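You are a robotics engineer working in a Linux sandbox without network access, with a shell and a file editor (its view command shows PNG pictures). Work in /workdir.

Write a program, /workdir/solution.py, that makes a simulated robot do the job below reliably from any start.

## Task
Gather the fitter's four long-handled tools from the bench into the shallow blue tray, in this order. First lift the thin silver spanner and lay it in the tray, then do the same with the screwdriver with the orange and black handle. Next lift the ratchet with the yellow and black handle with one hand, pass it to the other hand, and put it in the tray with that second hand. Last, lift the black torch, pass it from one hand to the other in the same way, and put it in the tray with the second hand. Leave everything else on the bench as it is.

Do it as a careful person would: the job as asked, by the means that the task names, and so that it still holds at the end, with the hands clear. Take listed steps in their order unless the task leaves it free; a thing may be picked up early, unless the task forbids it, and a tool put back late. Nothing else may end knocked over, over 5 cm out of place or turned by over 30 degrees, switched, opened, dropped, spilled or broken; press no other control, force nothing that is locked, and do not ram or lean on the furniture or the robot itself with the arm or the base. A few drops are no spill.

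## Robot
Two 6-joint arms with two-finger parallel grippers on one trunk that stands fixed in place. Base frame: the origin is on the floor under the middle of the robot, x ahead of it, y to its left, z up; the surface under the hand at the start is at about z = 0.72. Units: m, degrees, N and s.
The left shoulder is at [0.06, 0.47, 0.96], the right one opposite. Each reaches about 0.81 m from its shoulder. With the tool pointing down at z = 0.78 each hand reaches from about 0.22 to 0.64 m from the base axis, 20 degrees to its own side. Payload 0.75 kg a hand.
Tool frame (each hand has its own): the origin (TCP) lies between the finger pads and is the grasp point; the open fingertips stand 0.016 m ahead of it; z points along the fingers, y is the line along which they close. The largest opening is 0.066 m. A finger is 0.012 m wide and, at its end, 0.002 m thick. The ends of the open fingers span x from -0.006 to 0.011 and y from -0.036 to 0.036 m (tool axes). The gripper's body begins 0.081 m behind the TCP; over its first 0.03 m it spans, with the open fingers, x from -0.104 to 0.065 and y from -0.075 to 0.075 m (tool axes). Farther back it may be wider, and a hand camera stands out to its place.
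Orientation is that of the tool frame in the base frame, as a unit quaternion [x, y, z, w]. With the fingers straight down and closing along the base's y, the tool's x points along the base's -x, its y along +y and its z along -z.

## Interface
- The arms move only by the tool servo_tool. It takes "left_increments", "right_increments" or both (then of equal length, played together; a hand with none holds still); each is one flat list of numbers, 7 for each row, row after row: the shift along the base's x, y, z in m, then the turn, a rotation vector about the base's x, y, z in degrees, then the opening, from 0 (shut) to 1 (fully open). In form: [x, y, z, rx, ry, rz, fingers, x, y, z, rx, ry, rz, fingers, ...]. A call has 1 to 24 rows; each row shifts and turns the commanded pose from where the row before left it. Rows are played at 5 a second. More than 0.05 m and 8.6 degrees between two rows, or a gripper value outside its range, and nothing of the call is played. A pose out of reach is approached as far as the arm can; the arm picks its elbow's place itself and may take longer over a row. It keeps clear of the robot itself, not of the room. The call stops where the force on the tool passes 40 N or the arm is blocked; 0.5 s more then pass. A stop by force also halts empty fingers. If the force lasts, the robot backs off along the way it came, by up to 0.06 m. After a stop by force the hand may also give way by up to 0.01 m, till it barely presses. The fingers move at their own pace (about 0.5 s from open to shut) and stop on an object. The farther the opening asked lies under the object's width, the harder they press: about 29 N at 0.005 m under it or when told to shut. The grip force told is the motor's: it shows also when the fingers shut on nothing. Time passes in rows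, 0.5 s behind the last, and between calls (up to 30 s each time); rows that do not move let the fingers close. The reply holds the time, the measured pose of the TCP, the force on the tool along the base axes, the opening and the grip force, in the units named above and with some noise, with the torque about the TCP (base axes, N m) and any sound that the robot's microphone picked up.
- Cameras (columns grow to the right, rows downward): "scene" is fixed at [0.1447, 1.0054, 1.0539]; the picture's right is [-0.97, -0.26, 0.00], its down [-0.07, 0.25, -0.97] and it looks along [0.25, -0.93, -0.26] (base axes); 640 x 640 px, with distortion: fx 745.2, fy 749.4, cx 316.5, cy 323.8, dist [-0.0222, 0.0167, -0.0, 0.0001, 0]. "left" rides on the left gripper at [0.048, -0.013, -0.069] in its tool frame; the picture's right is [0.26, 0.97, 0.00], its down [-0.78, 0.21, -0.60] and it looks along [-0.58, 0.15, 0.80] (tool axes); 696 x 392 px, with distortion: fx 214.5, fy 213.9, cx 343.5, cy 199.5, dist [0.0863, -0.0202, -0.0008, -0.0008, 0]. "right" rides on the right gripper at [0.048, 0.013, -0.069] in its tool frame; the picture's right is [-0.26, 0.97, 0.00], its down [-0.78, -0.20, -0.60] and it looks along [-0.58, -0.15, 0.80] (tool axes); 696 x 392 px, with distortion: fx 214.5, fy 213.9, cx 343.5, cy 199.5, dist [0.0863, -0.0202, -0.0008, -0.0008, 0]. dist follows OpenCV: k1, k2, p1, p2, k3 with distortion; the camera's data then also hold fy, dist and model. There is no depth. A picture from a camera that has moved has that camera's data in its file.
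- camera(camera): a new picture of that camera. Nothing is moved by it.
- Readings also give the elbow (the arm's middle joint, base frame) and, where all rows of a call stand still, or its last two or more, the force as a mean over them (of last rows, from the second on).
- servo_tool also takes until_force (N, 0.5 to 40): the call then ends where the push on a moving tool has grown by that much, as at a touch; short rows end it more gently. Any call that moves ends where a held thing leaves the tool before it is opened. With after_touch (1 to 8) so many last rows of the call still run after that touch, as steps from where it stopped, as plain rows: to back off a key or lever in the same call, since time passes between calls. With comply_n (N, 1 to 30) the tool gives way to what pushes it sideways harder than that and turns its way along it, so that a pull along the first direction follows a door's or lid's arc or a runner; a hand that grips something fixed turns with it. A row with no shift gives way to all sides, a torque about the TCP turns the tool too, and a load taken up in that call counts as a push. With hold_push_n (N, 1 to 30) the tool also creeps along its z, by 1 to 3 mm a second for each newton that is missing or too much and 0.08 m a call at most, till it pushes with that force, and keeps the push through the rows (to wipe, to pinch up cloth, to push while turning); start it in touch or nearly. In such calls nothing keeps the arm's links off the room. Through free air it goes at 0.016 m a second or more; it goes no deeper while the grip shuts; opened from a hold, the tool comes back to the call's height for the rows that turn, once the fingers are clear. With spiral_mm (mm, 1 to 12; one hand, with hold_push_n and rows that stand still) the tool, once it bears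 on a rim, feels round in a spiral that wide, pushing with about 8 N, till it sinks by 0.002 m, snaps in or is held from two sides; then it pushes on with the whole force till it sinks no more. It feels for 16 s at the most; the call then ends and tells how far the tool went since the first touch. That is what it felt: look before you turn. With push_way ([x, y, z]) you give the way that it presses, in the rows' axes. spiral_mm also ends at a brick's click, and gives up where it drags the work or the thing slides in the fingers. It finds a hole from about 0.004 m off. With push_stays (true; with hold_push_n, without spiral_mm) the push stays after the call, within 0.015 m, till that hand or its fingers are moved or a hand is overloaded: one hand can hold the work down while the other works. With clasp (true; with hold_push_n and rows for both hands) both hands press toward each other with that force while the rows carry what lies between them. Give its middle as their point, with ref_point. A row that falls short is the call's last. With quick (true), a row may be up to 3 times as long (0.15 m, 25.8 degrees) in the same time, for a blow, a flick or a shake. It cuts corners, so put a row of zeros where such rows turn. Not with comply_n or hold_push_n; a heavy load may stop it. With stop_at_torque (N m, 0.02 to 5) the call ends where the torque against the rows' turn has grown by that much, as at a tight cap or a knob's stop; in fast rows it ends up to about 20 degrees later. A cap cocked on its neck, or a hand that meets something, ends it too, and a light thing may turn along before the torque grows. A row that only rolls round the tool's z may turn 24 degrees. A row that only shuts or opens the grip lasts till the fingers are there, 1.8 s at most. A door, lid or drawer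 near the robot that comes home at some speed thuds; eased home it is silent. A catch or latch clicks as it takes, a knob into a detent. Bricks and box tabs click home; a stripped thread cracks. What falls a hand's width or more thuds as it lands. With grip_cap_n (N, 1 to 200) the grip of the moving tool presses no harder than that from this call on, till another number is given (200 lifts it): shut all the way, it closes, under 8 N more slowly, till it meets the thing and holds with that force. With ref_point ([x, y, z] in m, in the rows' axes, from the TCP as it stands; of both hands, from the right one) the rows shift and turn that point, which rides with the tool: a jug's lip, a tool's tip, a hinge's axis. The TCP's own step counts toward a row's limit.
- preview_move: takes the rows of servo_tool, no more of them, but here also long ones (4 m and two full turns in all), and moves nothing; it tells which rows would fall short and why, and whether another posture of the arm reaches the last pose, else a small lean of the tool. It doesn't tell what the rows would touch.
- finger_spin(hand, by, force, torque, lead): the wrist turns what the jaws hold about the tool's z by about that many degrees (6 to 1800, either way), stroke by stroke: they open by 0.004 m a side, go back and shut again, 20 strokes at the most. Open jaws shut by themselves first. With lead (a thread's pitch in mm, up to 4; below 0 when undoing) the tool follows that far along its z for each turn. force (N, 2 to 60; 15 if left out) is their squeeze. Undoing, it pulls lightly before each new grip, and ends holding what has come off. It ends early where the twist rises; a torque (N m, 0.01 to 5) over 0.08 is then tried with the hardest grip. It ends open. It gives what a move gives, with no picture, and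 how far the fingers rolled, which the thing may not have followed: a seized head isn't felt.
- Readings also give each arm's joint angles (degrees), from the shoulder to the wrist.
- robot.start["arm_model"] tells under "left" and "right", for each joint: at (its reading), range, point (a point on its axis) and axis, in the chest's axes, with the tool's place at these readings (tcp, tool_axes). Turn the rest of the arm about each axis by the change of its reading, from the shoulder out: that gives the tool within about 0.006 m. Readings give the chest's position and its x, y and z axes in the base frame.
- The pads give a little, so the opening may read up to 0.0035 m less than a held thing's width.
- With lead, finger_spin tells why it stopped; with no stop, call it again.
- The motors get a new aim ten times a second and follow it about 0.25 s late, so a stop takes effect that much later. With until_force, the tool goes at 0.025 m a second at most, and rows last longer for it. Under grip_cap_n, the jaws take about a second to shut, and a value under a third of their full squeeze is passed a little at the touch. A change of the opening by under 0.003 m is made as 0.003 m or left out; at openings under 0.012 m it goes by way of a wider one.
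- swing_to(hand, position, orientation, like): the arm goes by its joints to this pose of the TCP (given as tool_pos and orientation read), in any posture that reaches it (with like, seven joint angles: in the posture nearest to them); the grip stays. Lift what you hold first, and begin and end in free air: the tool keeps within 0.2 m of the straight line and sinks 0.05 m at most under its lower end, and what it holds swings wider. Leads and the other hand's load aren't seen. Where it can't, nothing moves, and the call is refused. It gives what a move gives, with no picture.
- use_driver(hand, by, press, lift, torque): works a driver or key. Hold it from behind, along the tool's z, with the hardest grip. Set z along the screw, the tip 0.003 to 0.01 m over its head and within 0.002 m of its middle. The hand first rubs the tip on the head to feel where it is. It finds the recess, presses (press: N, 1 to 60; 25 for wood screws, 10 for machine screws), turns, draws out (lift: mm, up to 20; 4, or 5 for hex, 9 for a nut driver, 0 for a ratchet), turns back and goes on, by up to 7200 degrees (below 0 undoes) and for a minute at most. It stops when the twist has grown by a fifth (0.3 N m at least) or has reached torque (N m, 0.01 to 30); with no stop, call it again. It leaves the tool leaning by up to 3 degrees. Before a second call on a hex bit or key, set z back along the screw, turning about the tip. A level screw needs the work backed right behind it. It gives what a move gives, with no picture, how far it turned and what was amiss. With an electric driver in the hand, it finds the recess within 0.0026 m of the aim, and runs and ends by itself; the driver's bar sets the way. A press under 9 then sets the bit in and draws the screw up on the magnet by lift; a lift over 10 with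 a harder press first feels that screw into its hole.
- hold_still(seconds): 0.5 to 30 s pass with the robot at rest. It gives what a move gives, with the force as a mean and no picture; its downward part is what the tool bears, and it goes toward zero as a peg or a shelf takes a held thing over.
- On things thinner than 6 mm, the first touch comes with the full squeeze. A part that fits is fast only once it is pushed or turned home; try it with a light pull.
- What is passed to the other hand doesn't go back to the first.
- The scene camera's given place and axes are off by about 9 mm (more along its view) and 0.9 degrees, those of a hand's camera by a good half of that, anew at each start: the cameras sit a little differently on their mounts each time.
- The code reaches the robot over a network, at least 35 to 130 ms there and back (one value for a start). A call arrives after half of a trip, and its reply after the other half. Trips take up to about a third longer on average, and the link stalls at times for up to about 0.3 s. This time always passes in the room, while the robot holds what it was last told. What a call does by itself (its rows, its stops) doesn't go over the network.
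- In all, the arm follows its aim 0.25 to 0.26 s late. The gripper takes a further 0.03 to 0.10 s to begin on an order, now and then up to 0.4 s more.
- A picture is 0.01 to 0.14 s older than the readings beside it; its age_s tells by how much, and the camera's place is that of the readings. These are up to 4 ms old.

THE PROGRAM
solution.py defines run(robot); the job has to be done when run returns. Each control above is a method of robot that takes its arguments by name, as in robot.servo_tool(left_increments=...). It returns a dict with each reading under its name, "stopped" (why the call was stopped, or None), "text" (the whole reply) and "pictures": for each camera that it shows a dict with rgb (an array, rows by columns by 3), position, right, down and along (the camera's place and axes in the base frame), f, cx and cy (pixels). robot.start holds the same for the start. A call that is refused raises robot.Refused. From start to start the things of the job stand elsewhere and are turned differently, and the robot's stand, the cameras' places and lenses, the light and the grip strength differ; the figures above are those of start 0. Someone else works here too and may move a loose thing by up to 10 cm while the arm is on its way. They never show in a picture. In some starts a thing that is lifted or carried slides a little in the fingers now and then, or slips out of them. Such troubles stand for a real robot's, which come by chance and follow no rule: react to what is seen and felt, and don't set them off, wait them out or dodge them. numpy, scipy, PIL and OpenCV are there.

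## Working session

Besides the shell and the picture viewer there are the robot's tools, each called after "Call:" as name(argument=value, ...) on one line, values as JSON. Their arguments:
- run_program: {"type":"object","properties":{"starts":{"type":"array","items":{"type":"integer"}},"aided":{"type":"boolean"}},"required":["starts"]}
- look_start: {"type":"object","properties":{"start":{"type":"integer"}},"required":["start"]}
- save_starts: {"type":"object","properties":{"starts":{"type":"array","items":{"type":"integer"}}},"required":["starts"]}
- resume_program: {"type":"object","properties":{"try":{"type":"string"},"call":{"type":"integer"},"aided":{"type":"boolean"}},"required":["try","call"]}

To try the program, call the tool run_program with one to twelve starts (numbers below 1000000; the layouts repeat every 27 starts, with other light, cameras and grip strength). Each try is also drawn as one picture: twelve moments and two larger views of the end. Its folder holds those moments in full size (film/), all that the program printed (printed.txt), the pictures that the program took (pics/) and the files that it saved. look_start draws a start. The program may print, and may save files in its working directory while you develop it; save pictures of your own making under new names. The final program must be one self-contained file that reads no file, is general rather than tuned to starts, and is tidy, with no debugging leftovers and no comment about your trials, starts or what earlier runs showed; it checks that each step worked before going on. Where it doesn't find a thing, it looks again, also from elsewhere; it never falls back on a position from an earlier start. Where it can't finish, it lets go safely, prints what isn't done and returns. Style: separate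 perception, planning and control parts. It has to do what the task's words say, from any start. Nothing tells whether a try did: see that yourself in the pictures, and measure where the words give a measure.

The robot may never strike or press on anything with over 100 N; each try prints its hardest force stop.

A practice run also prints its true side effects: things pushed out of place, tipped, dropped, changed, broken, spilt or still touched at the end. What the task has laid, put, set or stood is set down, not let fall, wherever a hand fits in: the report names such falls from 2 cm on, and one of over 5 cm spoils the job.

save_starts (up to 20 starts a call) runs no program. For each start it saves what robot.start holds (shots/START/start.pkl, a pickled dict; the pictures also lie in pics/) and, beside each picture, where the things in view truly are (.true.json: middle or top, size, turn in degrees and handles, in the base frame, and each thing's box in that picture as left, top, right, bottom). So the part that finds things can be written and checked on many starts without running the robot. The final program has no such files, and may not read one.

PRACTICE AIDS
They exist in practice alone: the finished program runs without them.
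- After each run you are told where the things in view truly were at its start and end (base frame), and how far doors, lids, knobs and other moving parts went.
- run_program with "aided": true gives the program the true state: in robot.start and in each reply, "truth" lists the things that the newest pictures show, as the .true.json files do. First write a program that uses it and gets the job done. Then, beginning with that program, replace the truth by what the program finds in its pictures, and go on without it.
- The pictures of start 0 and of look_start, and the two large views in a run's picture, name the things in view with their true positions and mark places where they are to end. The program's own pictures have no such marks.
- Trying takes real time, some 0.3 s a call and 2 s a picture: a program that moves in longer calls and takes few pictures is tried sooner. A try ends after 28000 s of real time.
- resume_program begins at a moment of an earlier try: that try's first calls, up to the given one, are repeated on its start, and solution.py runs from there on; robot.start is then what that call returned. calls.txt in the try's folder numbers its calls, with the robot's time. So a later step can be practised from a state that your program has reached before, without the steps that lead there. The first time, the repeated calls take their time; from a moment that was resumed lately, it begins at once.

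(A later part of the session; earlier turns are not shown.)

```bash
cd /workdir && cat build.sh && wc -l src/*.py && cat src/70_job.py
```

```text
#!/bin/sh
# usage: build.sh [extra file appended]
cd /workdir; python3 - "$@" <<'P'
import glob,sys
parts=[open(f).read().strip('\n') for f in sorted(glob.glob('src/*.py'))+sys.argv[1:]]
open('solution.py','w').write('\n\n\n'.join(parts)+'\n')
P
python3 -c "import solution"
  161 src/10_base.py
  175 src/20_shapes.py
  469 src/30_perception.py
  226 src/40_tools.py
  491 src/50_planning.py
  176 src/60_control.py
  474 src/70_job.py
 2172 total
# ======================================================================================
# The job
# ======================================================================================

ATTEMPTS = 8
AGREEING_VIEWS = 5
HOVER = 0.045
PASS_OPENING = 0.056
WIDTH_TOLERANCE = 0.0065
PASS_TOLERANCE = 0.004      # a tool that is still held can't centre itself between the fingers
SEARCH_ORDER = (SCREWDRIVER, RATCHET, TORCH, SPANNER)
RECHECKED = (SCREWDRIVER, RATCHET)      # the later tools could push these over the rim


class GiveUp(Exception):
    """The job can't be finished."""


class Job:
    """The steps of the job, and what is known of the bench."""

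    def __init__(self, robot):
        self.arms = Arms(robot)
        self.bench = WORK_ZONE
        self.tray = None
        self.posts = NO_BALLS
        self.snags = []
        self.places = {}        # where each lying tool was last seen
        self.false_leads = {tool: [] for tool in TOOLS}
        self.laid = {}          # the tools set down in the tray, and whether they were seen there
        self.second_hand = {}   # the hand that each tool has been passed to
        self.load = None
        self.laying_hand = None

    # ---- Moving about ---------------------------------------------------------------------

    def other_tools(self, tool):
        balls = [other.balls(place) for other, place in self.places.items() if other is not tool]
        return np.concatenate([NO_BALLS, *balls])

    def surroundings(self, tool=None, *more):
        """All that is known to be in the way, apart from this tool."""
        rim = tray_rim(self.tray) if self.tray else NO_BALLS
        return Surroundings(self.posts, padded(np.r_[rim, self.other_tools(tool)], 0.002), *more,
                            snags=self.snags)

    def load_pose(self):
        return self.arms.pose(self.load.hand) @ self.load.in_hand

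    def in_the_air(self, hand):
        """The other hand and what it holds, with room to spare."""
        balls = self.arms.bulk(OTHER[hand])
        if self.load and self.load.hand != hand:
            balls = np.r_[balls, self.load.tool.balls(self.load_pose())]
        return padded(balls, 0.015)

    def travel(self, hand, goal):
        load = self.load if self.load and self.load.hand == hand else None
        self.arms.follow({hand: plan_route(
            hand, self.arms.pose(hand), goal, self.surroundings(None, self.in_the_air(hand)),
            self.arms.asked[hand], load)})
        if load and not self.arms.grips_something(hand):
            raise Setback("it slipped out")
        if not self.arms.is_at(hand, goal, 0.035):
            self.snags.append(goal)
            raise Setback("the arm fell short")

    def close_in(self, hand, goal, allowance):
        if self.arms.close_in(hand, goal) > allowance:
            self.snags.append(goal)
            raise Setback("something was in the way")

    def park(self, hand):
        self.arms.asked[hand] = FULL_OPENING
        if not self.arms.is_at(hand, parking(hand), 0.03):
            self.travel(hand, parking(hand))

    def rise(self, hand):
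        self.arms.follow({hand: [raised(hand, self.arms.pose(hand), CARRY_HEIGHT)]}, 0.025)

    def withdraw(self, hand, distance):
        """Draws opened fingers straight back from what was between them."""
        self.arms.follow({hand: [backed_off(self.arms.pose(hand), distance)]}, 0.015)

    # ---- Looking round --------------------------------------------------------------------

    def survey(self, places):
        """Views of the bench from high up, with both hands."""
        views = []
        for x, y, yaw in places:
            goals = {hand: free_pose(x, y, SURVEY_HEIGHT, hand, yaw * DEG) for hand in HANDS}
            self.arms.follow({hand: plan_route(hand, self.arms.pose(hand), goals[hand],
                                               self.surroundings(), FULL_OPENING)
                              for hand in HANDS})
            views += [self.arms.look(hand) for hand in HANDS]
        return views

    def tray_views(self, hand, postures):
        self.park(OTHER[hand])
        self.arms.asked[hand] = 0.0
        views = []
        for stance in plan_tray_views(self.arms.models[hand], self.tray,
                                      Surroundings(padded(self.posts, 0.025)), postures):
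            self.travel(hand, stance.pose)
            views.append(self.arms.look(hand))
        self.park(hand)
        return views

    def get_bearings(self):
        """Calibrates the arms and finds the tray, the tools and what stands in the way."""
        views = [self.arms.view_of(hand, self.arms.reading) for hand in HANDS]
        views += self.survey(SURVEY_PLACES)
        for hand in HANDS:
            locate_fingertips([view for view in views if view.model.hand == hand])
        self.tray = search_tray(views)
        if not self.tray:
            views += self.survey(SECOND_SURVEY_PLACES)
            self.tray = search_tray(views)
        if not self.tray:
            raise GiveUp("the tray wasn't found")
        self.tray, _ = calibrate(self.arms.models, views, self.tray)
        self.posts = find_posts(views, find_bench(views), NO_BALLS)
        unsure = HANDS
        for postures in (TRAY_POSTURES, SPARE_TRAY_POSTURES):
            for hand in unsure:
                views += self.tray_views(hand, postures)
            self.tray, agreeing = calibrate(self.arms.models, views, self.tray)
            unsure = [hand for hand in HANDS if agreeing[hand] < AGREEING_VIEWS]
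            if not unsure:
                break
        self.bench = find_bench(views)
        self.locate_tools(views, CONVINCING)
        self.posts = find_posts(views, self.bench, self.other_tools(None))

    def blanked(self, view, tool=None, margin=0.004):
        """The view without the tray's shadow and the known tools, apart from this one."""
        balls = [padded(other.balls(place), margin) for other, place in self.places.items()
                 if other is not tool and not (other.flat and other in self.laid)]
        return view.without(np.concatenate([tray_shadow(self.tray), *balls]))

    def locate_tools(self, views, share):
        self.places = {tool: place for tool, place in self.places.items() if tool in self.laid}
        for tool in SEARCH_ORDER:
            if tool not in self.places:
                sighting = search_tool(tool, [self.blanked(view, margin=0.01) for view in views],
                                       self.bench, false_leads=self.false_leads[tool])
                if sighting.reaches(share, tool):
                    self.places[tool] = sighting.pose

    def hunt(self, tool):
        """Looks the whole bench over for a tool whose place isn't known."""
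        views = []
        for places, share in ((SURVEY_PLACES, CONVINCING), (SECOND_SURVEY_PLACES, PRESENT)):
            views += self.survey(places)
            self.bench = find_bench(views)
            self.track_tray(views)
            self.locate_tools(views, share)
            if tool in self.places:
                return
        raise GiveUp(f"the {tool.name} wasn't found")

    def track_tray(self, views):
        """Brings the tray's pose up to date, if the views settle it; its contents go along."""
        tray = fit_tray(views, self.tray)
        if not tray and (rough := search_tray(views)):
            turn = np.pi * (rough.R[:, 0] @ self.tray.R[:, 0] < 0)
            tray = fit_tray(views, rough @ Pose(R=rot_z(turn)))
        if tray:
            for tool in self.laid.keys() & self.places.keys():
                self.places[tool] = tray @ self.tray.inv() @ self.places[tool]
            self.tray = tray
        return tray is not None

    def watch_tray(self, hand):
        """A free hand looks where the tray is now, keeping clear of the other one."""
        other_hand = self.in_the_air(hand)
        nearest = max(SIDE[hand] * self.arms.pose(OTHER[hand]).p[1] + 0.15, -0.1)
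        around = self.surroundings(None, padded(other_hand, 0.03))
        blocking = padded(other_hand, -0.01)
        self.arms.asked[hand] = 0.0
        views = []
        for stance in by_cost(plan_tray_views(self.arms.models[hand], self.tray, around,
                                              LOOKOUT_POSTURES, blocking, nearest)):
            self.travel(hand, stance.pose)
            views.append(self.arms.look(hand).without(blocking))
            if self.track_tray(views):
                return

    def spot(self, tool, view):
        """A lying tool's sighting in a close view, near where it was last seen, or None."""
        view, expected = self.blanked(view, tool), self.places[tool]
        level = search_tool(tool, [view], zone_around(expected.p, 0.18, self.bench), expected)
        sighting = level
        for _ in range(2):
            place = resting(tool, sighting.pose, self.tray, self.other_tools(tool))
            sighting = refine(tool, [view], place, (0.004, 0.002, 1.5 * DEG))
        if level.reaches(CONVINCING, tool) or sighting.reaches(CONVINCING, tool):
            return sighting
        return None

    def track_contents(self, view):
        """Brings the places of the round tools in the tray up to date; they may have rolled."""
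        for tool in self.laid:
            if tool in self.places and not tool.flat and (sighting := self.spot(tool, view)):
                self.places[tool] = sighting.pose

    def inspect(self, hand, tool, yaw, enough):
        """Looks at a lying tool from close by, until a view shows enough of it.

        The hand begins at this yaw, and turns to look again where it doesn't find the tool.
        """
        self.arms.asked[hand] = FULL_OPENING
        found = False
        for _ in range(3):
            expected = self.places[tool]
            self.travel(hand, plan_close_view(hand, expected, yaw, self.surroundings()))
            view = self.arms.look(hand)
            at_tray = tray_distance(self.tray.local(expected.p)) < 0.04
            if at_tray:
                self.track_tray([view])
            sighting = self.spot(tool, view)
            if not sighting:
                yaw += np.copysign(55 * DEG, np.sin(untwisted_yaw(hand, expected.p) - yaw))
                continue
            found, self.places[tool], yaw = True, sighting.pose, lined_up(yaw, sighting.pose)
            if at_tray and tool not in self.laid:
                self.track_contents(view)
            if np.linalg.norm(sighting.pose.p - expected.p) < 0.02 and sighting.seen > enough:
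                break
        if not found:
            self.false_leads[tool].append(self.places.pop(tool))
            raise Setback("it isn't where it was expected")

    # ---- Lifting --------------------------------------------------------------------------

    def plan_laying(self, hand, tool, grips):
        later = []
        for other in TOOLS:
            if other in self.places and other not in self.laid and other is not tool:
                first, last = plan_hands(other, self.places[other], self.tray, None)[0]
                x = other.balance if first == last else other.pass_grips[1]
                later.append((other, last, x))
        laid = {other: place for other, place in self.places.items() if other in self.laid}
        return plan_laying(hand, tool, grips, later, self.tray, laid, self.surroundings(tool))

    def plan_grasp(self, tool, hand, laying_hand):
        x = tool.balance if hand == laying_hand else tool.pass_grips[0]
        grasps = plan_grasps(hand, tool, self.places[tool], x, self.surroundings(tool))
        now = self.arms.pose(hand)
        grasps = [charged(grasp, 0.2 * now.gap(grasp.pose)[1]) for grasp in grasps]
        if hand != laying_hand:
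            return cheapest(charged(grasp, 10 * (not leaves_room(hand, tool, grasp.grip)))
                            for grasp in grasps)
        grip = self.plan_laying(hand, tool, [(grasp.grip, grasp.cost) for grasp in grasps]).grip
        return next(grasp for grasp in grasps if grasp.grip is grip)

    def confirm(self, hand, tool):
        if not still_there(tool, self.blanked(self.arms.look(hand), tool), self.places[tool]):
            raise Setback("it has been moved")

    def doubt(self, tool):
        """Notes that a tool couldn't be had at its place; the second time, the place is dropped."""
        place = self.places[tool]
        if is_near_any(place.p, self.false_leads[tool]):
            del self.places[tool]
        self.false_leads[tool].append(place)

    def shut_on(self, hand, tool, x, extra=0.0):
        """Shuts the fingers and checks that what stops them is as wide as the tool."""
        wider = self.arms.set_opening(hand, 0.0) - 2 * tool.half_width(x)
        if not -WIDTH_TOLERANCE < wider < WIDTH_TOLERANCE + extra:
            raise Setback("the fingers didn't get hold of it")

    def take(self, hand, tool):
        grasp = self.plan_grasp(tool, hand, self.laying_hand)
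        self.arms.asked[hand] = grasp.opening
        self.travel(hand, backed_off(grasp.pose, 0.055))
        self.arms.settle(hand, backed_off(grasp.pose, 0.055), 0.004)
        self.confirm(hand, tool)
        self.close_in(hand, grasp.pose.shifted(UP * 0.003 * tool.flat), 0.006)
        if tool.flat:
            self.arms.touch_down(hand, grasp.pose)
        self.confirm(hand, tool)
        in_hand = self.arms.pose(hand).inv() @ self.places[tool]
        self.shut_on(hand, tool, grip_place(in_hand))
        self.load = Load(hand, tool, centred(in_hand))
        del self.places[tool]

    def lift(self, tool):
        pairs = plan_hands(tool, self.places[tool], self.tray, self.second_hand.get(tool))[:2]
        grasps = {pair: self.plan_grasp(tool, *pair) for pair in pairs}
        hand, self.laying_hand = min(
            pairs, key=lambda pair: posture_cost(pair[0], grasps[pair].pose) > HOPELESS)
        self.park(OTHER[hand])
        self.inspect(hand, tool, grasps[hand, self.laying_hand].pose.yaw, enough=0.8)
        try:
            self.take(hand, tool)
        except Setback:
            self.doubt(tool)
            raise
        self.rise(hand)

    # ---- Passing --------------------------------------------------------------------------

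    def offer(self, grip):
        """Holds the tool out so that the other hand can take it with this grip."""
        giver, around = self.load.hand, self.surroundings()
        pose, cost = plan_pass(self.load, grip, self.tray, around, self.arms.pose(giver))
        if cost > HOPELESS:
            raise Setback("it hangs too awkwardly to be passed")
        giving = facing(giver, pose, self.load.in_hand)
        if not self.arms.is_at(giver, giving, 0.02):
            self.travel(giver, giving)
            self.arms.settle(giver, giving, 0.006)

    def examine_offer(self):
        """The taking hand looks how the tool really sits in the giving one."""
        giver, tool = self.load.hand, self.load.tool
        taker, pose = OTHER[giver], unrolled(self.load_pose())
        around = self.surroundings(None, self.in_the_air(taker))
        for overview in plan_overviews(taker, pose, around)[:9:4]:
            self.travel(taker, overview)
            view = self.blanked(self.arms.look(taker)).without(padded(self.arms.bulk(giver), 0.004))
            if sighting := fit_offered(tool, view, pose, grip_place(self.load.in_hand)):
                seen = sighting.pose @ pose.inv() @ self.load_pose()
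                self.load.in_hand = self.arms.pose(giver).inv() @ seen
                return
        raise Setback("it can't be made out in the hand")

    def hand_over(self):
        giver, tool = self.load.hand, self.load.tool
        taker = OTHER[giver]
        self.park(taker)
        wished = self.plan_laying(taker, tool, grips_at(tool.pass_grips[1])).grip
        self.offer(wished)
        self.examine_offer()
        self.offer(wished)
        pose = unrolled(self.load_pose())
        grip = plan_taking(taker, tool, pose, wished, self.arms.bulk(giver))
        if not grip:
            raise Setback("there is no room on it for the second hand")
        taking = facing(taker, pose, grip)
        self.arms.asked[taker] = PASS_OPENING
        self.travel(taker, backed_off(taking, PASS_APPROACH))
        self.arms.settle(taker, backed_off(taking, 0.045), 0.003)
        if not self.arms.grips_something(giver):
            raise Setback("it slipped out")
        self.close_in(taker, taking, 0.006)
        in_hand = self.arms.pose(taker).inv() @ taking @ grip
        self.shut_on(taker, tool, grip_place(in_hand), PASS_TOLERANCE)
        self.load = Load(taker, tool, centred(in_hand))
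        self.second_hand[tool] = taker
        self.arms.set_opening(giver, PASS_OPENING)
        self.withdraw(giver, PASS_APPROACH)
        self.park(giver)

    # ---- Setting down ---------------------------------------------------------------------

    def hover(self, stance):
        hand, above = self.load.hand, stance.pose.shifted(UP * HOVER)
        self.travel(hand, raised(hand, stance.pose, CARRY_HEIGHT))
        self.arms.follow({hand: [above]}, 0.025)
        self.arms.settle(hand, above, 0.003)

    def lower(self, stance):
        """Lowers the held tool to its place and lets go of it."""
        hand, tool = self.load.hand, self.load.tool
        self.close_in(hand, stance.pose.shifted(-UP * 0.001), TRAY_RIM)
        if not self.arms.grips_something(hand):
            raise Setback("it slipped out")
        self.load, self.places[tool] = None, stance.place
        self.arms.set_opening(hand, self.arms.opening(hand) + RELEASE_PLAY)
        self.withdraw(hand, 0.05)

    def lay_in_tray(self):
        hand, tool = self.load.hand, self.load.tool
        for _ in range(4):
            tray, stance = self.tray, self.plan_laying(hand, tool, [(self.load.in_hand, 0.0)])
            self.hover(stance)
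            self.watch_tray(OTHER[hand])
            shift, turn = tray.gap(self.tray)
            if shift < 0.012 and turn < 4 * DEG:
                break
        else:
            raise Setback("the tray doesn't stay put")
        moved = self.tray @ tray.inv()
        stance = replace(stance, pose=moved @ stance.pose, place=moved @ stance.place)
        self.arms.settle(hand, stance.pose.shifted(UP * HOVER), 0.003)
        self.lower(stance)
        self.laid[tool] = False
        self.rise(hand)

    def check_laid(self, tool):
        """Makes sure that a tool that has been set down lies in the tray."""
        self.laid[tool] = False
        hand = min(HANDS, key=lambda hand: reach(hand, self.tray.p))
        self.park(OTHER[hand])
        place = self.places[tool]
        self.inspect(hand, tool, lined_up(untwisted_yaw(hand, place.p), place), enough=0.55)
        if not lies_in(self.tray, tool, self.places[tool]):
            del self.laid[tool]
            raise Setback("it doesn't lie wholly in the tray")
        self.laid[tool] = True

    def put_back(self):
        """Lays the held tool on a free part of the bench."""
        hand = self.load.hand
        self.park(OTHER[hand])
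        self.rise(hand)
        stance = plan_rest(self.load, self.arms.pose(hand).p, self.tray, self.surroundings())
        self.hover(stance)
        self.lower(stance)

    # ---- The whole ------------------------------------------------------------------------

    def recover(self):
        """Ends with both hands empty and clear of the bench."""
        if self.load and not self.arms.grips_something(self.load.hand):
            pose = self.load_pose()
            self.places[self.load.tool] = self.load.tool.lying(*pose.p[:2], pose.yaw)
            self.load = None
        for hand in HANDS:
            if not (self.load and self.load.hand == hand):
                if self.arms.asked[hand] == 0:
                    self.arms.set_opening(hand, self.arms.opening(hand) + 0.014)
                if self.arms.pose(hand).p[2] < PASS_HEIGHT + 0.02:
                    self.withdraw(hand, 0.06)
                self.rise(hand)
        if self.load:
            self.put_back()

    def fetch(self, tool):
        """Sees to it that a tool lies in the tray, starting over after each setback."""
        for attempt in range(ATTEMPTS):
            try:
                if attempt:
                    self.recover()
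                if tool not in self.places:
                    self.hunt(tool)
                if tool not in self.laid:
                    self.lift(tool)
                    if self.load.hand != self.laying_hand:
                        self.hand_over()
                    self.lay_in_tray()
                self.check_laid(tool)
                return
            except Setback as setback:
                print(f"The {tool.name}: {setback}.")
        raise GiveUp(f"the {tool.name} couldn't be put in the tray")

    def clear_away(self):
        for _ in range(3):
            try:
                self.recover()
                for hand in HANDS:
                    self.park(hand)
                return
            except Setback as setback:
                print(f"Clearing the hands: {setback}.")

    def run(self):
        try:
            self.get_bearings()
            for tool in TOOLS + RECHECKED:
                self.fetch(tool)
        except (GiveUp, Setback) as reason:
            print(f"Stopped: {reason}.")
        self.clear_away()
        missing = ", ".join(tool.name for tool in TOOLS if not self.laid.get(tool))
        print(f"Not seen in the tray: {missing}." if missing else "All four lie in the tray.")


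def run(robot):
    Job(robot).run()
```

```bash
cd /workdir && cat src/10_base.py src/20_shapes.py src/60_control.py
```

```text
"""Gather the spanner, screwdriver, ratchet and torch into the blue tray.

The arms' readings are off by constant joint offsets, so the program first calibrates both
arms and their cameras against the fingertips and the tray.  It then fetches the tools one
by one, looking again before every grasp, pass and set-down and checking each afterwards.

Parts: geometry, known shapes, perception, planning, control, the job.
Lengths are in metres and angles in radians; poses are in the base frame unless named otherwise.
"""
import copy
import itertools
from dataclasses import dataclass, replace
from functools import cached_property, lru_cache

import cv2
import numpy as np
from scipy import ndimage, optimize
from scipy.spatial.transform import Rotation


# ======================================================================================
# Geometry
# ======================================================================================

DEG = np.pi / 180
UP = np.array([0.0, 0.0, 1.0])
HANDS = ("left", "right")
SIDE = {"left": 1, "right": -1}
OTHER = {"left": "right", "right": "left"}
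DOWNWARD = np.diag([-1.0, 1.0, -1.0])


def rot_x(angle):
    c, s = np.cos(angle), np.sin(angle)
    return np.array([[1, 0, 0], [0, c, -s], [0, s, c]])


def rot_y(angle):
    c, s = np.cos(angle), np.sin(angle)
    return np.array([[c, 0, s], [0, 1, 0], [-s, 0, c]])


def rot_z(angle):
    c, s = np.cos(angle), np.sin(angle)
    return np.array([[c, -s, 0], [s, c, 0], [0, 0, 1]])


def rotation(vector):
    return cv2.Rodrigues(np.array(vector, float))[0]


def rotation_vector(matrix):
    skew = (matrix - matrix.T)[[2, 0, 1], [1, 2, 0]] / 2
    sine = np.linalg.norm(skew)
    return skew * np.arctan2(sine, (np.trace(matrix) - 1) / 2) / max(sine, 1e-12)


def quaternion_matrix(quaternion):
    x, y, z, w = np.array(quaternion) / np.linalg.norm(quaternion)
    cross = np.array([[0, -z, y], [z, 0, -x], [-y, x, 0]])
    return np.eye(3) + 2 * w * cross + 2 * cross @ cross


def unit(vectors):
    return vectors / np.maximum(np.linalg.norm(vectors, axis=-1, keepdims=True), 1e-12)


def ramp(value, zero, one):
    return np.clip((value - zero) / (one - zero), 0, 1)


def lattice(*axes):
    return np.stack(np.meshgrid(*axes, indexing="ij"), -1)


class Pose:
    """A rigid placement: position p and axes R (as columns)."""

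    def __init__(self, p=(0, 0, 0), R=None):
        self.p = np.array(p, float)
        self.R = np.eye(3) if R is None else np.array(R, float)

    def __matmul__(self, other):
        return Pose(self.p + self.R @ other.p, self.R @ other.R)

    def inv(self):
        return Pose(-self.R.T @ self.p, self.R.T)

    def apply(self, points):
        return np.asarray(points) @ self.R.T + self.p

    def local(self, points):
        return (np.asarray(points) - self.p) @ self.R

    def shifted(self, shift):
        return Pose(self.p + shift, self.R)

    def nudged(self, step):
        """Shifted by step[:3] and turned in place by the rotation vector step[3:]."""
        return Pose(self.p + step[:3], rotation(step[3:]) @ self.R)

    def step_to(self, other):
        return np.r_[other.p - self.p, rotation_vector(other.R @ self.R.T)]

    def gap(self, other):
        """Distance and angle to another pose."""
        step = self.step_to(other)
        return np.linalg.norm(step[:3]), np.linalg.norm(step[3:])

    @property
    def yaw(self):
        return np.arctan2(self.R[1, 0], self.R[0, 0])


SHOULDER = {hand: np.array([0.06, 0.47 * SIDE[hand], 0.96]) for hand in HANDS}
UPPER_ARM, FOREARM, WRIST_TO_TCP, ELBOW_CRANK = 0.3059, 0.300, 0.1997, 11.31 * DEG
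FLANGE = np.array([[0.0, 0, 1], [0, 1, 0], [-1, 0, 0]])
JOINT_RANGE = np.array([[-175, 175], [-104, 70], [11, 178], [-175, 175], [0, 126],
                        [-175, 175]]) * DEG


def joints_of(hand, reading):
    """The six moving joints of a reading, with the same senses for both arms."""
    joints = np.array(reading[hand + "_joint angles"])[[0, 1, 3, 4, 5, 6]] * DEG
    return joints * [-1, 1, 1, -1, 1, -1] if hand == "left" else joints


def forward(hand, q):
    waist = rot_z(q[0])
    elbow = SHOULDER[hand] + waist @ rot_y(q[1] + ELBOW_CRANK)[:, 2] * UPPER_ARM
    forearm = waist @ rot_y(q[1] + q[2] - np.pi / 2)
    axes = forearm @ rot_x(q[3]) @ rot_y(q[4]) @ rot_x(q[5]) @ FLANGE
    return Pose(elbow + forearm[:, 0] * FOREARM + axes[:, 2] * WRIST_TO_TCP, axes)


def reach(hand, point):
    """Level distance from the shoulder to a point."""
    return np.linalg.norm((point - SHOULDER[hand])[:2])


def arm_line(hand, pose):
    """The vector from the shoulder to the wrist."""
    return pose.p - pose.R[:, 2] * WRIST_TO_TCP - SHOULDER[hand]


def stretch(hand, pose):
    return np.linalg.norm(arm_line(hand, pose))


def inverse(hand, pose):
    """Joints for a pose, elbow up; for a pose out of reach, those of the nearest one."""
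    wrist = arm_line(hand, pose)
    d = np.clip(np.linalg.norm(wrist), 0.05, UPPER_ARM + FOREARM - 1e-4)
    rise = np.arccos((UPPER_ARM**2 + d * d - FOREARM**2) / (2 * UPPER_ARM * d))
    bend = np.arccos((d * d - UPPER_ARM**2 - FOREARM**2) / (2 * UPPER_ARM * FOREARM))
    waist = np.arctan2(wrist[1], wrist[0])
    shoulder = np.arctan2(np.hypot(wrist[0], wrist[1]), wrist[2]) - rise - ELBOW_CRANK
    elbow = bend + ELBOW_CRANK
    m = (rot_z(waist) @ rot_y(shoulder + elbow - np.pi / 2)).T @ pose.R @ FLANGE.T
    return np.array([waist, shoulder, elbow, np.arctan2(m[1, 0], -m[2, 0]),
                     np.arccos(np.clip(m[0, 0], -1, 1)), np.arctan2(m[0, 1], m[0, 2])])
# ======================================================================================
# Known shapes
# ======================================================================================

# A zone is a range of x and a range of y.  A ball is a row of x, y, z and radius.
NO_BALLS = np.zeros((0, 4))
BENCH = 0.72
WORK_ZONE = ((0.14, 0.72), (-0.68, 0.82))
MID_ZONE = ((0.28, 0.66), (-0.5, 0.66))
TRAY_HALF = np.array([0.13, 0.075])
TRAY_RIM, TRAY_FLOOR, TRAY_WALL, TRAY_CORNER = 0.022, 0.002, 0.003, 0.008
LOW_POST, TALL_POST = 0.08, 0.22    # heights of the small things and the bottles on the bench

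# The gripper's body, camera and wrist in the hand's frame, as boxes and as balls.
FULL_OPENING = 0.066
FINGERTIP = 0.016
HAND_BOXES = np.array([[[-0.028, -0.075, -0.125], [0.028, 0.075, -0.081]],
                       [[-0.104, -0.03, -0.135], [0.0, 0.03, -0.081]],
                       [[0.0, -0.03, -0.11], [0.065, 0.03, -0.062]],
                       [[-0.045, -0.045, -0.26], [0.045, 0.045, -0.11]]])
HAND_CORNERS = np.concatenate([lattice(*box.T).reshape(-1, 3) for box in HAND_BOXES])
HAND_BODY = np.array([[0, -0.05, -0.105, 0.035], [0, 0.05, -0.105, 0.035], [0, 0, -0.11, 0.045],
                      [0.04, 0, -0.087, 0.034], [-0.075, 0, -0.108, 0.037], [0, 0, -0.16, 0.05],
                      [0, 0, -0.21, 0.05]])

# The robot's own stand and shoulders.
STAND_FRONT, STAND_HEIGHTS = 0.18, (0.765, 0.83)
TRUNK = np.concatenate(
    [lattice([x], np.arange(-0.6, 0.61, 0.03), [z], [radius]).reshape(-1, 4)
     for x, z, radius in ((0.145, 0.74, 0.05), (0.145, 0.79, 0.05), (0.165, 0.83, 0.03),
                          (0.08, 0.8, 0.05))]
    + [lattice([0.06], [-0.47, 0.47], [0.86, 0.94, 1.02], [0.095]).reshape(-1, 4)])


@dataclass(frozen=True)
class Tool:
    """A long thing.  Its frame: x along it towards the working end, z up when it lies."""
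    name: str
    outline: tuple      # (x, half width) along it
    bands: tuple        # (from x, to x, look)
    full_agreement: float   # how well a clear picture of it matches the outline and the bands
    height: float       # of its axis above what it lies on, at x = 0
    slope: float        # of its axis when it lies
    balance: float      # x at which one hand alone holds it best
    grip_range: tuple   # between these x it can be held
    pass_grips: tuple   # x of the giving and of the taking hand; empty if it can't be passed
    must_pass: bool = False
    flat: bool = False

    def half_width(self, x):
        return np.interp(x, *zip(*self.outline))

    def half_height(self, x):
        width = self.half_width(x)
        if self.flat:
            return np.minimum(width, self.height)
        return np.minimum(width, self.height + self.slope * np.asarray(x))

    def can_be_held_at(self, x):
        return self.grip_range[0] <= x <= self.grip_range[1]

    @property
    def half_length(self):
        return self.outline[-1][0]

    def lying(self, x, y, yaw, support=BENCH):
        return Pose([x, y, support + self.height], rot_z(yaw) @ rot_y(-self.slope))

    def spine(self, spacing=0.01):
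        """Points along the axis, in the tool's frame."""
        x = np.linspace(-1, 1, int(2 * self.half_length / spacing) + 1) * self.half_length
        return np.c_[x, 0 * x, 0 * x]

    def ends(self, pose):
        return pose.apply(np.outer([-1, 1], [self.half_length, 0, 0]))

    def balls(self, pose):
        """Its bulk at a pose, as rows of x, y, z and radius."""
        spine = self.spine()
        return np.c_[pose.apply(spine), self.half_height(spine[:, 0])]


SPANNER = Tool(
    "spanner",
    outline=((-0.087, 0.003), (-0.083, 0.009), (-0.076, 0.011), (-0.069, 0.009),
             (-0.062, 0.0066), (0.0, 0.006), (0.045, 0.0066), (0.06, 0.008), (0.066, 0.012),
             (0.074, 0.0146), (0.082, 0.013), (0.087, 0.008)),
    bands=((-0.087, -0.03, "steel"), (-0.03, 0.03, "steel"), (0.03, 0.087, "steel")),
    full_agreement=0.5, height=0.004, slope=0.0, balance=0.003, grip_range=(-0.04, 0.04),
    pass_grips=(), flat=True)
SCREWDRIVER = Tool(
    "screwdriver",
    outline=((-0.102, 0.005), (-0.1, 0.01), (-0.096, 0.0145), (-0.088, 0.017), (-0.078, 0.017),
             (-0.05, 0.016), (-0.033, 0.0135), (-0.023, 0.0118), (-0.007, 0.0132),
             (-0.001, 0.01), (0.001, 0.003), (0.095, 0.003), (0.102, 0.001)),
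    bands=((-0.102, -0.08, "orange"), (-0.08, -0.023, "dark"), (-0.023, 0.0, "orange"),
           (0.001, 0.102, "steel")),
    full_agreement=0.62, height=0.012, slope=-0.04, balance=-0.045, grip_range=(-0.085, -0.006),
    pass_grips=(-0.064, -0.028))
RATCHET = Tool(
    "ratchet",
    outline=((-0.0995, 0.004), (-0.097, 0.009), (-0.093, 0.0128), (-0.084, 0.015),
             (-0.05, 0.014), (-0.035, 0.0127), (-0.021, 0.0108), (0.0, 0.0113), (0.005, 0.009),
             (0.0065, 0.0052), (0.05, 0.0056), (0.066, 0.0075), (0.072, 0.013), (0.083, 0.0165),
             (0.094, 0.0125), (0.0995, 0.004)),
    bands=((-0.0995, -0.079, "yellow"), (-0.079, -0.021, "dark"), (-0.021, 0.005, "yellow"),
           (0.0065, 0.0995, "steel")),
    full_agreement=0.61, height=0.012, slope=0.0, balance=0.043, grip_range=(0.015, 0.062),
    pass_grips=(0.02, 0.05), must_pass=True)
TORCH = Tool(
    "torch",
    outline=((-0.0835, 0.013), (-0.08, 0.0142), (0.02, 0.0142), (0.043, 0.022),
             (0.0835, 0.022)),
    bands=((-0.0835, -0.03, "dark"), (-0.03, 0.025, "dark"), (0.025, 0.0835, "dark")),
    full_agreement=0.55, height=0.0193, slope=0.06, balance=-0.005, grip_range=(-0.045, 0.02),
    pass_grips=(0.012, -0.021), must_pass=True)
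TOOLS = (SPANNER, SCREWDRIVER, RATCHET, TORCH)


def finger_planes(opening, side, margin):
    """Normals and offsets of the half-spaces that enclose one finger, in the hand's frame."""
    inner = opening / 2
    planes = np.array([
        (0, -side, 0, -inner), (0, side, 0, inner + 0.03), (0, 0, 1, FINGERTIP),
        (0, 0, -1, 0.09), (1, 0, 0, 0.033), (-1, 0, 0, 0.029),
        (1, 0, 0.42, 0.0075 + 0.42 * FINGERTIP), (-1, 0, 0.42, 0.003 + 0.42 * FINGERTIP),
        (0, side, 0.45, inner + 0.002 + 0.45 * FINGERTIP)])
    return planes[:, :3], planes[:, 3] + margin


def hand_balls(pose, opening):
    """A hand's bulk, fingers and all."""
    back = np.arange(0.005, 0.09, 0.006)
    radius = np.minimum(0.0048 + 0.39 * back, 0.03)
    fingers = [np.c_[0.002 + 0 * back, side * opening / 2 + 0 * back, FINGERTIP - back, radius]
               for side in (-1, 1)]
    balls = np.r_[fingers[0], fingers[1], HAND_BODY]
    return np.c_[pose.apply(balls[:, :3]), balls[:, 3]]


def padded(balls, margin):
    return balls + [0, 0, 0, margin]


def fingertip_edges(opening, side):
    """The three outline edges of a fingertip that its hand's camera sees, as rows of points."""
    inner = side * (opening / 2 + 0.0005)
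    back = np.linspace(0.002, 0.016, 8)[:, None]
    near, far = np.array([0.0078, inner, FINGERTIP]), np.array([-0.003, inner, FINGERTIP])
    return (near + [0, side * 0.001, 0] + back * [0.21, side * 0.44, -1],
            near + (far - near) * np.linspace(0.2, 0.8, 8)[:, None],
            far + back * [-0.19, 0, -1])


def tray_distance(points, inset=0.0):
    """Signed distance of points (in the tray's frame) from its outline; inside is negative."""
    beyond = np.abs(points[..., :2]) - (TRAY_HALF - inset - TRAY_CORNER)
    return (np.linalg.norm(np.maximum(beyond, 0), axis=-1) + np.minimum(beyond.max(-1), 0)
            - TRAY_CORNER)


def round_tray(tray, outset, height, radius):
    """Balls along the tray's outline, moved outwards by outset."""
    x, y = TRAY_HALF + outset
    ring = np.r_[lattice(np.linspace(-x, x, 27), [-y, y], [height]).reshape(-1, 3),
                 lattice([-x, x], np.linspace(-y, y, 16), [height]).reshape(-1, 3)]
    return np.c_[tray.apply(ring), np.full(len(ring), radius)]


def tray_rim(tray):
    return round_tray(tray, -TRAY_WALL / 2, TRAY_RIM - 0.003, 0.003)


def tray_shadow(tray):
    return round_tray(tray, 0.006, 0.0, 0.009)
# ======================================================================================
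# Control
# ======================================================================================

ROWS_PER_CALL = 24
ROW_SHIFT, ROW_TURN = 0.049, 8.5 * DEG
TAKE_UP = 0.25 * DEG
TOUCH_FORCE = 25
STILL = np.zeros(6)


class Setback(Exception):
    """A step didn't work out."""


class Stopped(Setback):
    """A move ended early."""


def aim_for(hand, pose, drag):
    """The command that brings the soft arm to a pose, against its weight and its friction.

    drag tells, from -1 to 1, which way the waist, the shoulder and the elbow have last moved.
    """
    joints = inverse(hand, pose)
    lever = (pose.p - SHOULDER[hand]) @ rot_z(joints[0])[:, 0]
    beyond_elbow = lever - UPPER_ARM * np.sin(joints[1] + ELBOW_CRANK)
    sag = np.array([0, 3.5 * beyond_elbow - 4.1 * lever, -1.6 * beyond_elbow])
    friction = np.array([0.15, 0.3 + 1.7 * abs(lever), 0.2 + 0.85 * abs(beyond_elbow)])
    lead = np.r_[sag + friction * drag, 0, 0, 0] * DEG
    return forward(hand, joints + lead) @ forward(hand, joints).inv() @ pose


def divided(start, end, shift, turn):
    """Equal steps from one pose to another, none longer than this shift and this turn."""
    distance, angle = start.gap(end)
    count = int(max(distance / shift, angle / turn)) + 1
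    return [start.step_to(end) / count] * count


class Arms:
    """The two arms, driven to true poses, with their grippers and cameras."""

    def __init__(self, robot):
        self.robot, self.reading = robot, robot.start
        self.models = {hand: ArmModel(hand, robot.start) for hand in HANDS}
        self.asked = {hand: self.opening(hand) for hand in HANDS}
        self.drag = {hand: np.zeros(3) for hand in HANDS}

    def opening(self, hand):
        return self.reading[hand + "_opening"]

    def grips_something(self, hand):
        return self.asked[hand] == 0 and self.opening(hand) > 0.005

    def told(self, hand):
        return Pose(self.reading[hand + "_tool_pos"],
                    quaternion_matrix(self.reading[hand + "_orientation"]))

    def pose(self, hand):
        return self.models[hand].true_pose(joints_of(hand, self.reading), self.told(hand))

    def bulk(self, hand):
        """The hand and the forearm, as balls."""
        pose = self.pose(hand)
        forearm = np.linspace(pose.apply([0, 0, -WRIST_TO_TCP]), self.reading[hand + "_elbow"], 9)
        return np.r_[hand_balls(pose, self.opening(hand)), np.c_[forearm, np.full(9, 0.04)]]

    def view_of(self, hand, reply):
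        return View(reply["pictures"][hand], self.models[hand], joints_of(hand, self.reading),
                    self.opening(hand))

    def look(self, hand):
        return self.view_of(hand, self.robot.camera(camera=hand))

    def play(self, steps, **options):
        """Plays {hand: steps}; a step is a shift and a rotation vector."""
        count = max(map(len, steps.values()))
        rows = {}
        for hand, own in steps.items():
            rows[hand] = np.zeros((count, 7))
            rows[hand][:len(own), :6] = np.array(own) / [1, 1, 1, DEG, DEG, DEG]
            rows[hand][:, 6] = np.clip(self.asked[hand] / FULL_OPENING, 0, 1)
        for first in range(0, count, ROWS_PER_CALL):
            try:
                self.reading = self.robot.servo_tool(**options, **{
                    hand + "_increments": own[first:first + ROWS_PER_CALL].ravel().tolist()
                    for hand, own in rows.items()})
            except self.robot.Refused as refusal:
                raise Setback(f"a move was refused ({refusal})") from refusal
            if self.reading["stopped"]:
                raise Stopped(self.reading["stopped"].split(";")[0])

    def steps(self, hand, path, stride):
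        """The steps along a path; where a joint turns back, its friction is taken up first."""
        pose, drag = self.told(hand), self.drag[hand]
        aims = [aim_for(hand, pose, drag)]
        for corner in map(self.models[hand].told_pose, path):
            for step in divided(pose, corner, stride, 0.9 * ROW_TURN):
                before, pose = pose, pose.nudged(step)
                turned = (inverse(hand, pose) - inverse(hand, before))[:3]
                drag = np.clip(drag + turned / TAKE_UP, -1, 1)
                taken_up = aim_for(hand, before, drag)
                if taken_up.gap(aims[-1])[0] > 0.004:
                    aims.append(taken_up)
                aims.append(aim_for(hand, pose, drag))
        self.drag[hand] = drag
        return [step for start, end in zip(aims, aims[1:])
                for step in divided(start, end, ROW_SHIFT, ROW_TURN)]

    def stopped_by_friction(self, hand):
        """Whether a stop on force came from friction, which reads high along a straight arm."""
        line = arm_line(hand, self.pose(hand))
        along = np.dot(self.reading[hand + "_force"], unit(line))
        across = np.linalg.norm(self.reading[hand + "_force"] - along * unit(line))
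        return "force" in self.reading["stopped"] and np.linalg.norm(line) > 0.53 and across < 16

    def way_left(self, hand, path):
        passed = np.argmin([np.dot(self.pose(hand).gap(pose), [1, 0.12]) for pose in path])
        return path[passed + 1:] or path[-1:]

    def follow(self, paths, stride=0.043, tries=4):
        """Moves along {hand: poses} through free air and comes to rest."""
        try:
            self.play({hand: self.steps(hand, path, stride) + [STILL]
                       for hand, path in paths.items()})
        except Stopped:
            if tries == 1 or not any(map(self.stopped_by_friction, paths)):
                raise
            self.follow({hand: self.way_left(hand, path) for hand, path in paths.items()},
                        0.7 * stride, tries - 1)

    def is_at(self, hand, target, tolerance):
        distance, angle = self.pose(hand).gap(target)
        return distance < tolerance and angle < tolerance / 0.12

    def settle(self, hand, target, tolerance):
        """In free air, takes out what the joints' friction has left over."""
        for _ in range(3):
            if not self.is_at(hand, target, tolerance):
                self.follow({hand: [target]}, 0.02)

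    def close_in(self, hand, target):
        """Goes straight to a pose, gently over the last stretch, and ends at a touch.

        Returns by how much it fell short.
        """
        way_in = unit(target.p - self.pose(hand).p)

        def to_go():
            return (target.p - self.pose(hand).p) @ way_in

        self.follow({hand: [target.shifted(-way_in * min(to_go(), 0.014))]}, 0.02)
        for _ in range(3):
            before = to_go()
            try:
                self.play({hand: self.steps(hand, [target], 0.006)}, until_force=TOUCH_FORCE)
            except Stopped:
                if before - to_go() < 0.002:
                    break
                continue
            if self.is_at(hand, target, 0.002) or to_go() > max(0.0015, 0.7 * before):
                break
        return to_go()

    def touch_down(self, hand, target):
        """From just above a pose, lets the hand creep on until it bears lightly on the ground."""
        self.play({hand: [STILL] * 6}, hold_push_n=2)
        if self.pose(hand).p[2] > target.p[2] + 0.0015:
            self.close_in(hand, target)

    def set_opening(self, hand, opening):
        """Moves the fingers and returns where they came to rest."""
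        self.asked[hand] = min(opening, FULL_OPENING)
        self.play({hand: [STILL] * 3})
        return self.opening(hand)
```

```bash
cd /workdir && cat src/40_tools.py; cat dev/ed.py
```

```text
# ---- The tools ------------------------------------------------------------------------------

NO_EVIDENCE = 0.2
FAINT, PRESENT, CONVINCING = 0.48, 0.6, 0.72    # as shares of a tool's full agreement
END_WEIGHT = 5


@dataclass
class Sighting:
    """A tool's pose, how well what is in view agrees with it, and how much of it is in view."""
    pose: Pose
    agreement: float
    seen: float

    @property
    def score(self):
        return (self.agreement - NO_EVIDENCE) * self.seen

    def reaches(self, share, tool):
        """Whether the agreement reaches this share, or more where little is in view."""
        return self.agreement > share * tool.full_agreement + 2.5 * max(0.4 - self.seen, 0)


def unlike(view, first, second):
    """How much the picture's colour differs between pairs of pixels (0 to 1)."""
    steps = [sample(channel, first) - sample(channel, second) for channel in view.log_colour()]
    return np.tanh(3 * np.abs(steps).max(0))


def lopsided(view, first, second):
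    """How much the ground differs on a thing's two sides, as at the edge of a larger thing."""
    in_view = sample(view.look("warm"), first) + sample(view.look("warm"), second) >= 0
    return np.where(in_view, unlike(view, first, second), 0.4)


def contrast(view, kind, inside, outside):
    """How much more like the tool's surface the picture is at inner than at outer pixels."""
    if kind == "steel":
        plain = 1 - sample(view.look("warm"), inside) - sample(view.look("blue"), inside) / 2
        return unlike(view, inside, outside) * plain
    inner, outer = sample(view.look(kind), inside), sample(view.look(kind), outside)
    if kind == "dark":
        blue = sample(view.look("blue"), outside) - sample(view.look("blue"), inside)
        inner = inner + 0.4 * blue * ramp(inner, 0.1, 0.3)
    return np.tanh(2.5 * (inner - outer))


def silhouette(tool, x, eye, centres, axes):
    """For many poses: the tool's two sides at each x as seen from the eye, and their normals.

    Also gives the surface's nearest and farthest line.
    """
    along, to_eye = axes[:, None, :, 0], (eye - centres)[:, None]
    across = axes[:, None, :, 1] if tool.flat else unit(np.cross(to_eye, along))
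    front = np.cross(along, across)
    front = front * np.sign((to_eye * front).sum(-1, keepdims=True))
    spine = centres[:, None] + x[:, None] * along
    width = tool.half_width(x)[:, None]
    taper = (tool.half_width(x + 0.0005) - tool.half_width(x - 0.0005))[:, None] / 0.001
    facing = (width + taper * ((eye - spine) * along).sum(-1, keepdims=True)) / (
        to_eye * front).sum(-1, keepdims=True) * (not tool.flat)
    facing = np.clip(facing, -0.95, 0.95)
    radial = facing * front + np.multiply.outer([1, -1], np.sqrt(1 - facing**2) * across)
    depth = front * tool.half_height(x)[:, None]
    return (spine + width * radial, unit(radial - taper * along),
            np.array([spine + depth, spine - depth * (not tool.flat)]))


def evidence(tool, view, centres, axes, span):
    """For many poses: the mean evidence in view, and the share of the tool that is in view.

    The tool's outline is tested with pairs of pixels, span to either side of it.
    """
    x = tool.spine(0.005)[:, 0] * (1 - 0.001 / tool.half_length)
    sides, normals, faces = silhouette(tool, x, view.camera.p, centres, axes)
    sides, beside, faces = view.pixels(np.array([sides, sides + 0.001 * normals, faces]))
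    outward = unit(beside - sides)
    half = np.linalg.norm(sides[0] - sides[1], axis=-1, keepdims=True) / 2
    inside, outside = sides - outward * np.minimum(span, half), sides + outward * span
    aside = sides + 9 * (beside - sides)
    values = []
    for start, end, kind in tool.bands:
        own = (x >= start) & (x < end)
        edges = contrast(view, kind, inside[:, :, own], outside[:, :, own])
        surface = sample(view.look(kind), faces[0][:, own])
        if kind == "steel":
            edges *= 1 - 0.6 * lopsided(view, *aside[:, :, own])
        plain = kind in ("steel", "dark")
        values += [*edges, *([np.minimum(surface - 0.3, 0.35)] if plain else [surface] * 3)]
    for last, kind in ((np.s_[:4], tool.bands[0][2]), (np.s_[:-5:-1], tool.bands[-1][2])):
        rim = np.concatenate(faces[:, :, last], 1)
        onward = unit(rim[:, :1] - rim[:, 3:4])
        tip = np.take_along_axis(rim, (rim * onward).sum(-1, keepdims=True).argmax(1)[:, None], 1)
        values += [contrast(view, kind, tip - span * onward, tip + span * onward)] * END_WEIGHT
    values = np.concatenate(values, 1)
    seen = np.isfinite(values).mean(1)
    return np.nan_to_num(values).mean(1) / np.maximum(seen, 1e-6), seen


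def refine(tool, views, pose, doubts):
    """The best match near a pose.

    doubts: how far it may be off along its axis, across it, and in yaw.
    """
    freedoms = np.array([[*pose.R[:, 0], 0, 0, 0], [*unit(np.cross(UP, pose.R[:, 0])), 0, 0, 0],
                         [0, 0, 0, *UP]]) * np.c_[list(doubts)]
    random = np.random.default_rng(0)

    def poses(amounts):
        steps = amounts @ freedoms
        return pose.p + steps[:, :3], Rotation.from_rotvec(steps[:, 3:]).as_matrix() @ pose.R

    def judge(amounts, span):
        results = np.array([evidence(tool, view, *poses(amounts), span) for view in views])
        seen = results[:, 1].sum(0)
        return (results[:, 0] * results[:, 1]).sum(0) / np.maximum(seen, 1e-6), seen / len(views)

    nearness = 0.1 / min(np.linalg.norm(view.camera.p - pose.p) for view in views)
    mean, spread = np.zeros(len(freedoms)), np.eye(len(freedoms))
    for span in (14, 10, 7, 5, 4, 3, 2.5):
        amounts = random.multivariate_normal(mean, spread, 50 * len(freedoms))
        agreement, seen = judge(amounts, max(span * nearness, 2.0))
        scores = agreement * ramp(seen, 0, 0.4) + 0.05 * seen - 0.003 * (amounts**2).sum(1)
        best = amounts[np.argsort(scores)[-5 * len(freedoms):]]
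        mean, spread = best.mean(0), 1.3 * np.cov(best.T) + 0.1 * spread
    agreement, seen = judge(mean[None], max(4 * nearness, 2.5))
    return Sighting(Pose(*(part[0] for part in poses(mean[None]))), agreement[0], seen[0])


def resting(tool, pose, tray, balls):
    """How a tool at this place comes to rest on the bench, in the tray or across other things."""
    level = tool.lying(*pose.p[:2], pose.yaw)
    x = tool.spine()[:, 0]
    points = level.apply(tool.spine())
    balls = np.r_[balls, tray_rim(tray)]
    room = ((balls[:, 3] + tool.half_height(x)[:, None]).clip(0.012) - 0.005)**2 - (
        (points[:, None, :2] - balls[:, :2])**2).sum(-1)
    lift = np.where(room > 0, balls[:, 2] + np.sqrt(room.clip(0)) - points[:, 2:], 0).max(1)
    lift = np.maximum(lift, TRAY_FLOOR * (tray_distance(tray.local(points)) < 0))
    slopes = np.linspace(-0.4, 0.4, 81)
    heights = (lift - np.outer(slopes, x)).max(1)
    best = np.argmin(heights + slopes * tool.balance)
    return Pose(level.p + UP * heights[best], level.R @ rot_y(-slopes[best]))


def margins(tool):
    """Groups of points round the tool, a finger's width away: its two sides and its two ends."""
    spine = tool.spine(0.02)
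    aside = np.outer(tool.half_width(spine[:, 0]) + 0.016, [0, 1, 0])
    end = lattice(tool.half_length + np.array([0.017, 0.026]), [-0.005, 0.005], [0]).reshape(-1, 3)
    return [spine + aside, spine - aside, end, -end]


def candidates(tool, views, zone, count):
    """The most promising lying poses within a zone of the bench."""
    cell = 0.004
    grid = level_grid(zone, cell, BENCH + tool.height)
    maps = {kind: np.nan_to_num(mosaic(views, kind, grid), nan=0.25) + np.float32(0.05)
            for kind in {"busy", *(band[2] for band in tool.bands)}}
    parts = [(maps[kind], np.c_[np.arange(start + 0.006, end - 0.003, 0.009)] * [1, 0])
             for start, end, kind in tool.bands]
    parts += [(1 - 0.6 * maps["busy"], points) for points in margins(tool)]
    score, yaw = sweep(parts, cell, np.arange(0, 360, 5) * DEG)
    peaks = np.argwhere(score == ndimage.maximum_filter(score, 11))
    peaks = peaks[np.argsort(-score[tuple(peaks.T)])[:count]]
    return [tool.lying(*grid[i, j, :2], yaw[i, j]) for i, j in peaks]


def clearest(tool, views, pose, count):
    """The views that show most of a tool at this pose."""
    def worth(view):
        seen = np.isfinite(sample(view.look("warm"), view.pixels(pose.apply(tool.spine()))))
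        return seen.mean()**2 / np.linalg.norm(view.camera.p - pose.p)

    return sorted(views, key=worth)[-count:]


def is_near_any(point, places):
    return any(np.linalg.norm(point - place.p) < 0.05 for place in places)


def search_tool(tool, views, zone, expected=None, false_leads=()):
    """The best sighting of a lying tool whose middle is within a zone of the bench.

    Places near the expected one are preferred, and so are any others to the false leads.
    """
    def surprise(point):
        if expected:
            return min(np.linalg.norm(point - expected.p), 0.15)
        return (max(min(reach(hand, point) for hand in HANDS) - 0.66, 0)
                + 0.12 * is_near_any(point, false_leads))

    def examined(guess):
        near = clearest(tool, views, guess, 2)
        sighting = refine(tool, near, guess, (0.006, 0.006, 4 * DEG))
        if not in_zone(sighting.pose.p, zone):
            return -np.inf, replace(sighting, agreement=0.0)
        busy = mosaic(near, "busy", sighting.pose.apply(np.concatenate(margins(tool))))
        clutter = np.nan_to_num(busy, nan=0.3).mean()
        return sighting.score - clutter / 2 - surprise(sighting.pose.p), sighting

    guesses = candidates(tool, views, zone, 4 if expected else 10)
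    results = [examined(guess) for guess in guesses + [expected] if guess]
    results += [examined(tool.lying(*sighting.pose.p[:2], sighting.pose.yaw + np.pi))
                for _, sighting in results]
    return max(results, key=lambda result: result[0])[1]


def still_there(tool, view, pose):
    """Whether a close view shows the tool where it was, as far as the fingers let it be seen."""
    sighting = refine(tool, [view], pose, (0.001, 0.0015, 0.7 * DEG))
    return sighting.agreement > FAINT * tool.full_agreement or sighting.seen < 0.1


def fit_offered(tool, view, pose, x):
    """The sighting, from above, of a tool held level at x; it may have slid or swung there."""
    grip = Pose(pose.apply([x, 0, 0]))
    guesses = [grip @ Pose(R=rot_z(swing)) @ grip.inv() @ pose
               for swing in np.arange(-60, 61, 15) * DEG]
    best = max((refine(tool, [view], guess, (0.008, 0.008, 5 * DEG)) for guess in guesses),
               key=lambda sighting: sighting.score)
    return best if best.reaches(PRESENT, tool) else None


def lies_in(tray, tool, pose):
    return tray_distance(tray.local(tool.ends(pose))).max() < 0.005
def edit(p,*pairs):
    p='/workdir/'+p; s=open(p).read()
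    for a,b in pairs:
        if isinstance(a,tuple):
            i=s.index(a[0]); j=s.index(a[1],i); s=s[:i]+b+s[j:]
        else:
            assert s.count(a)==1,(p,a,s.count(a)); s=s.replace(a,b)
    open(p,'w').write(s)
```

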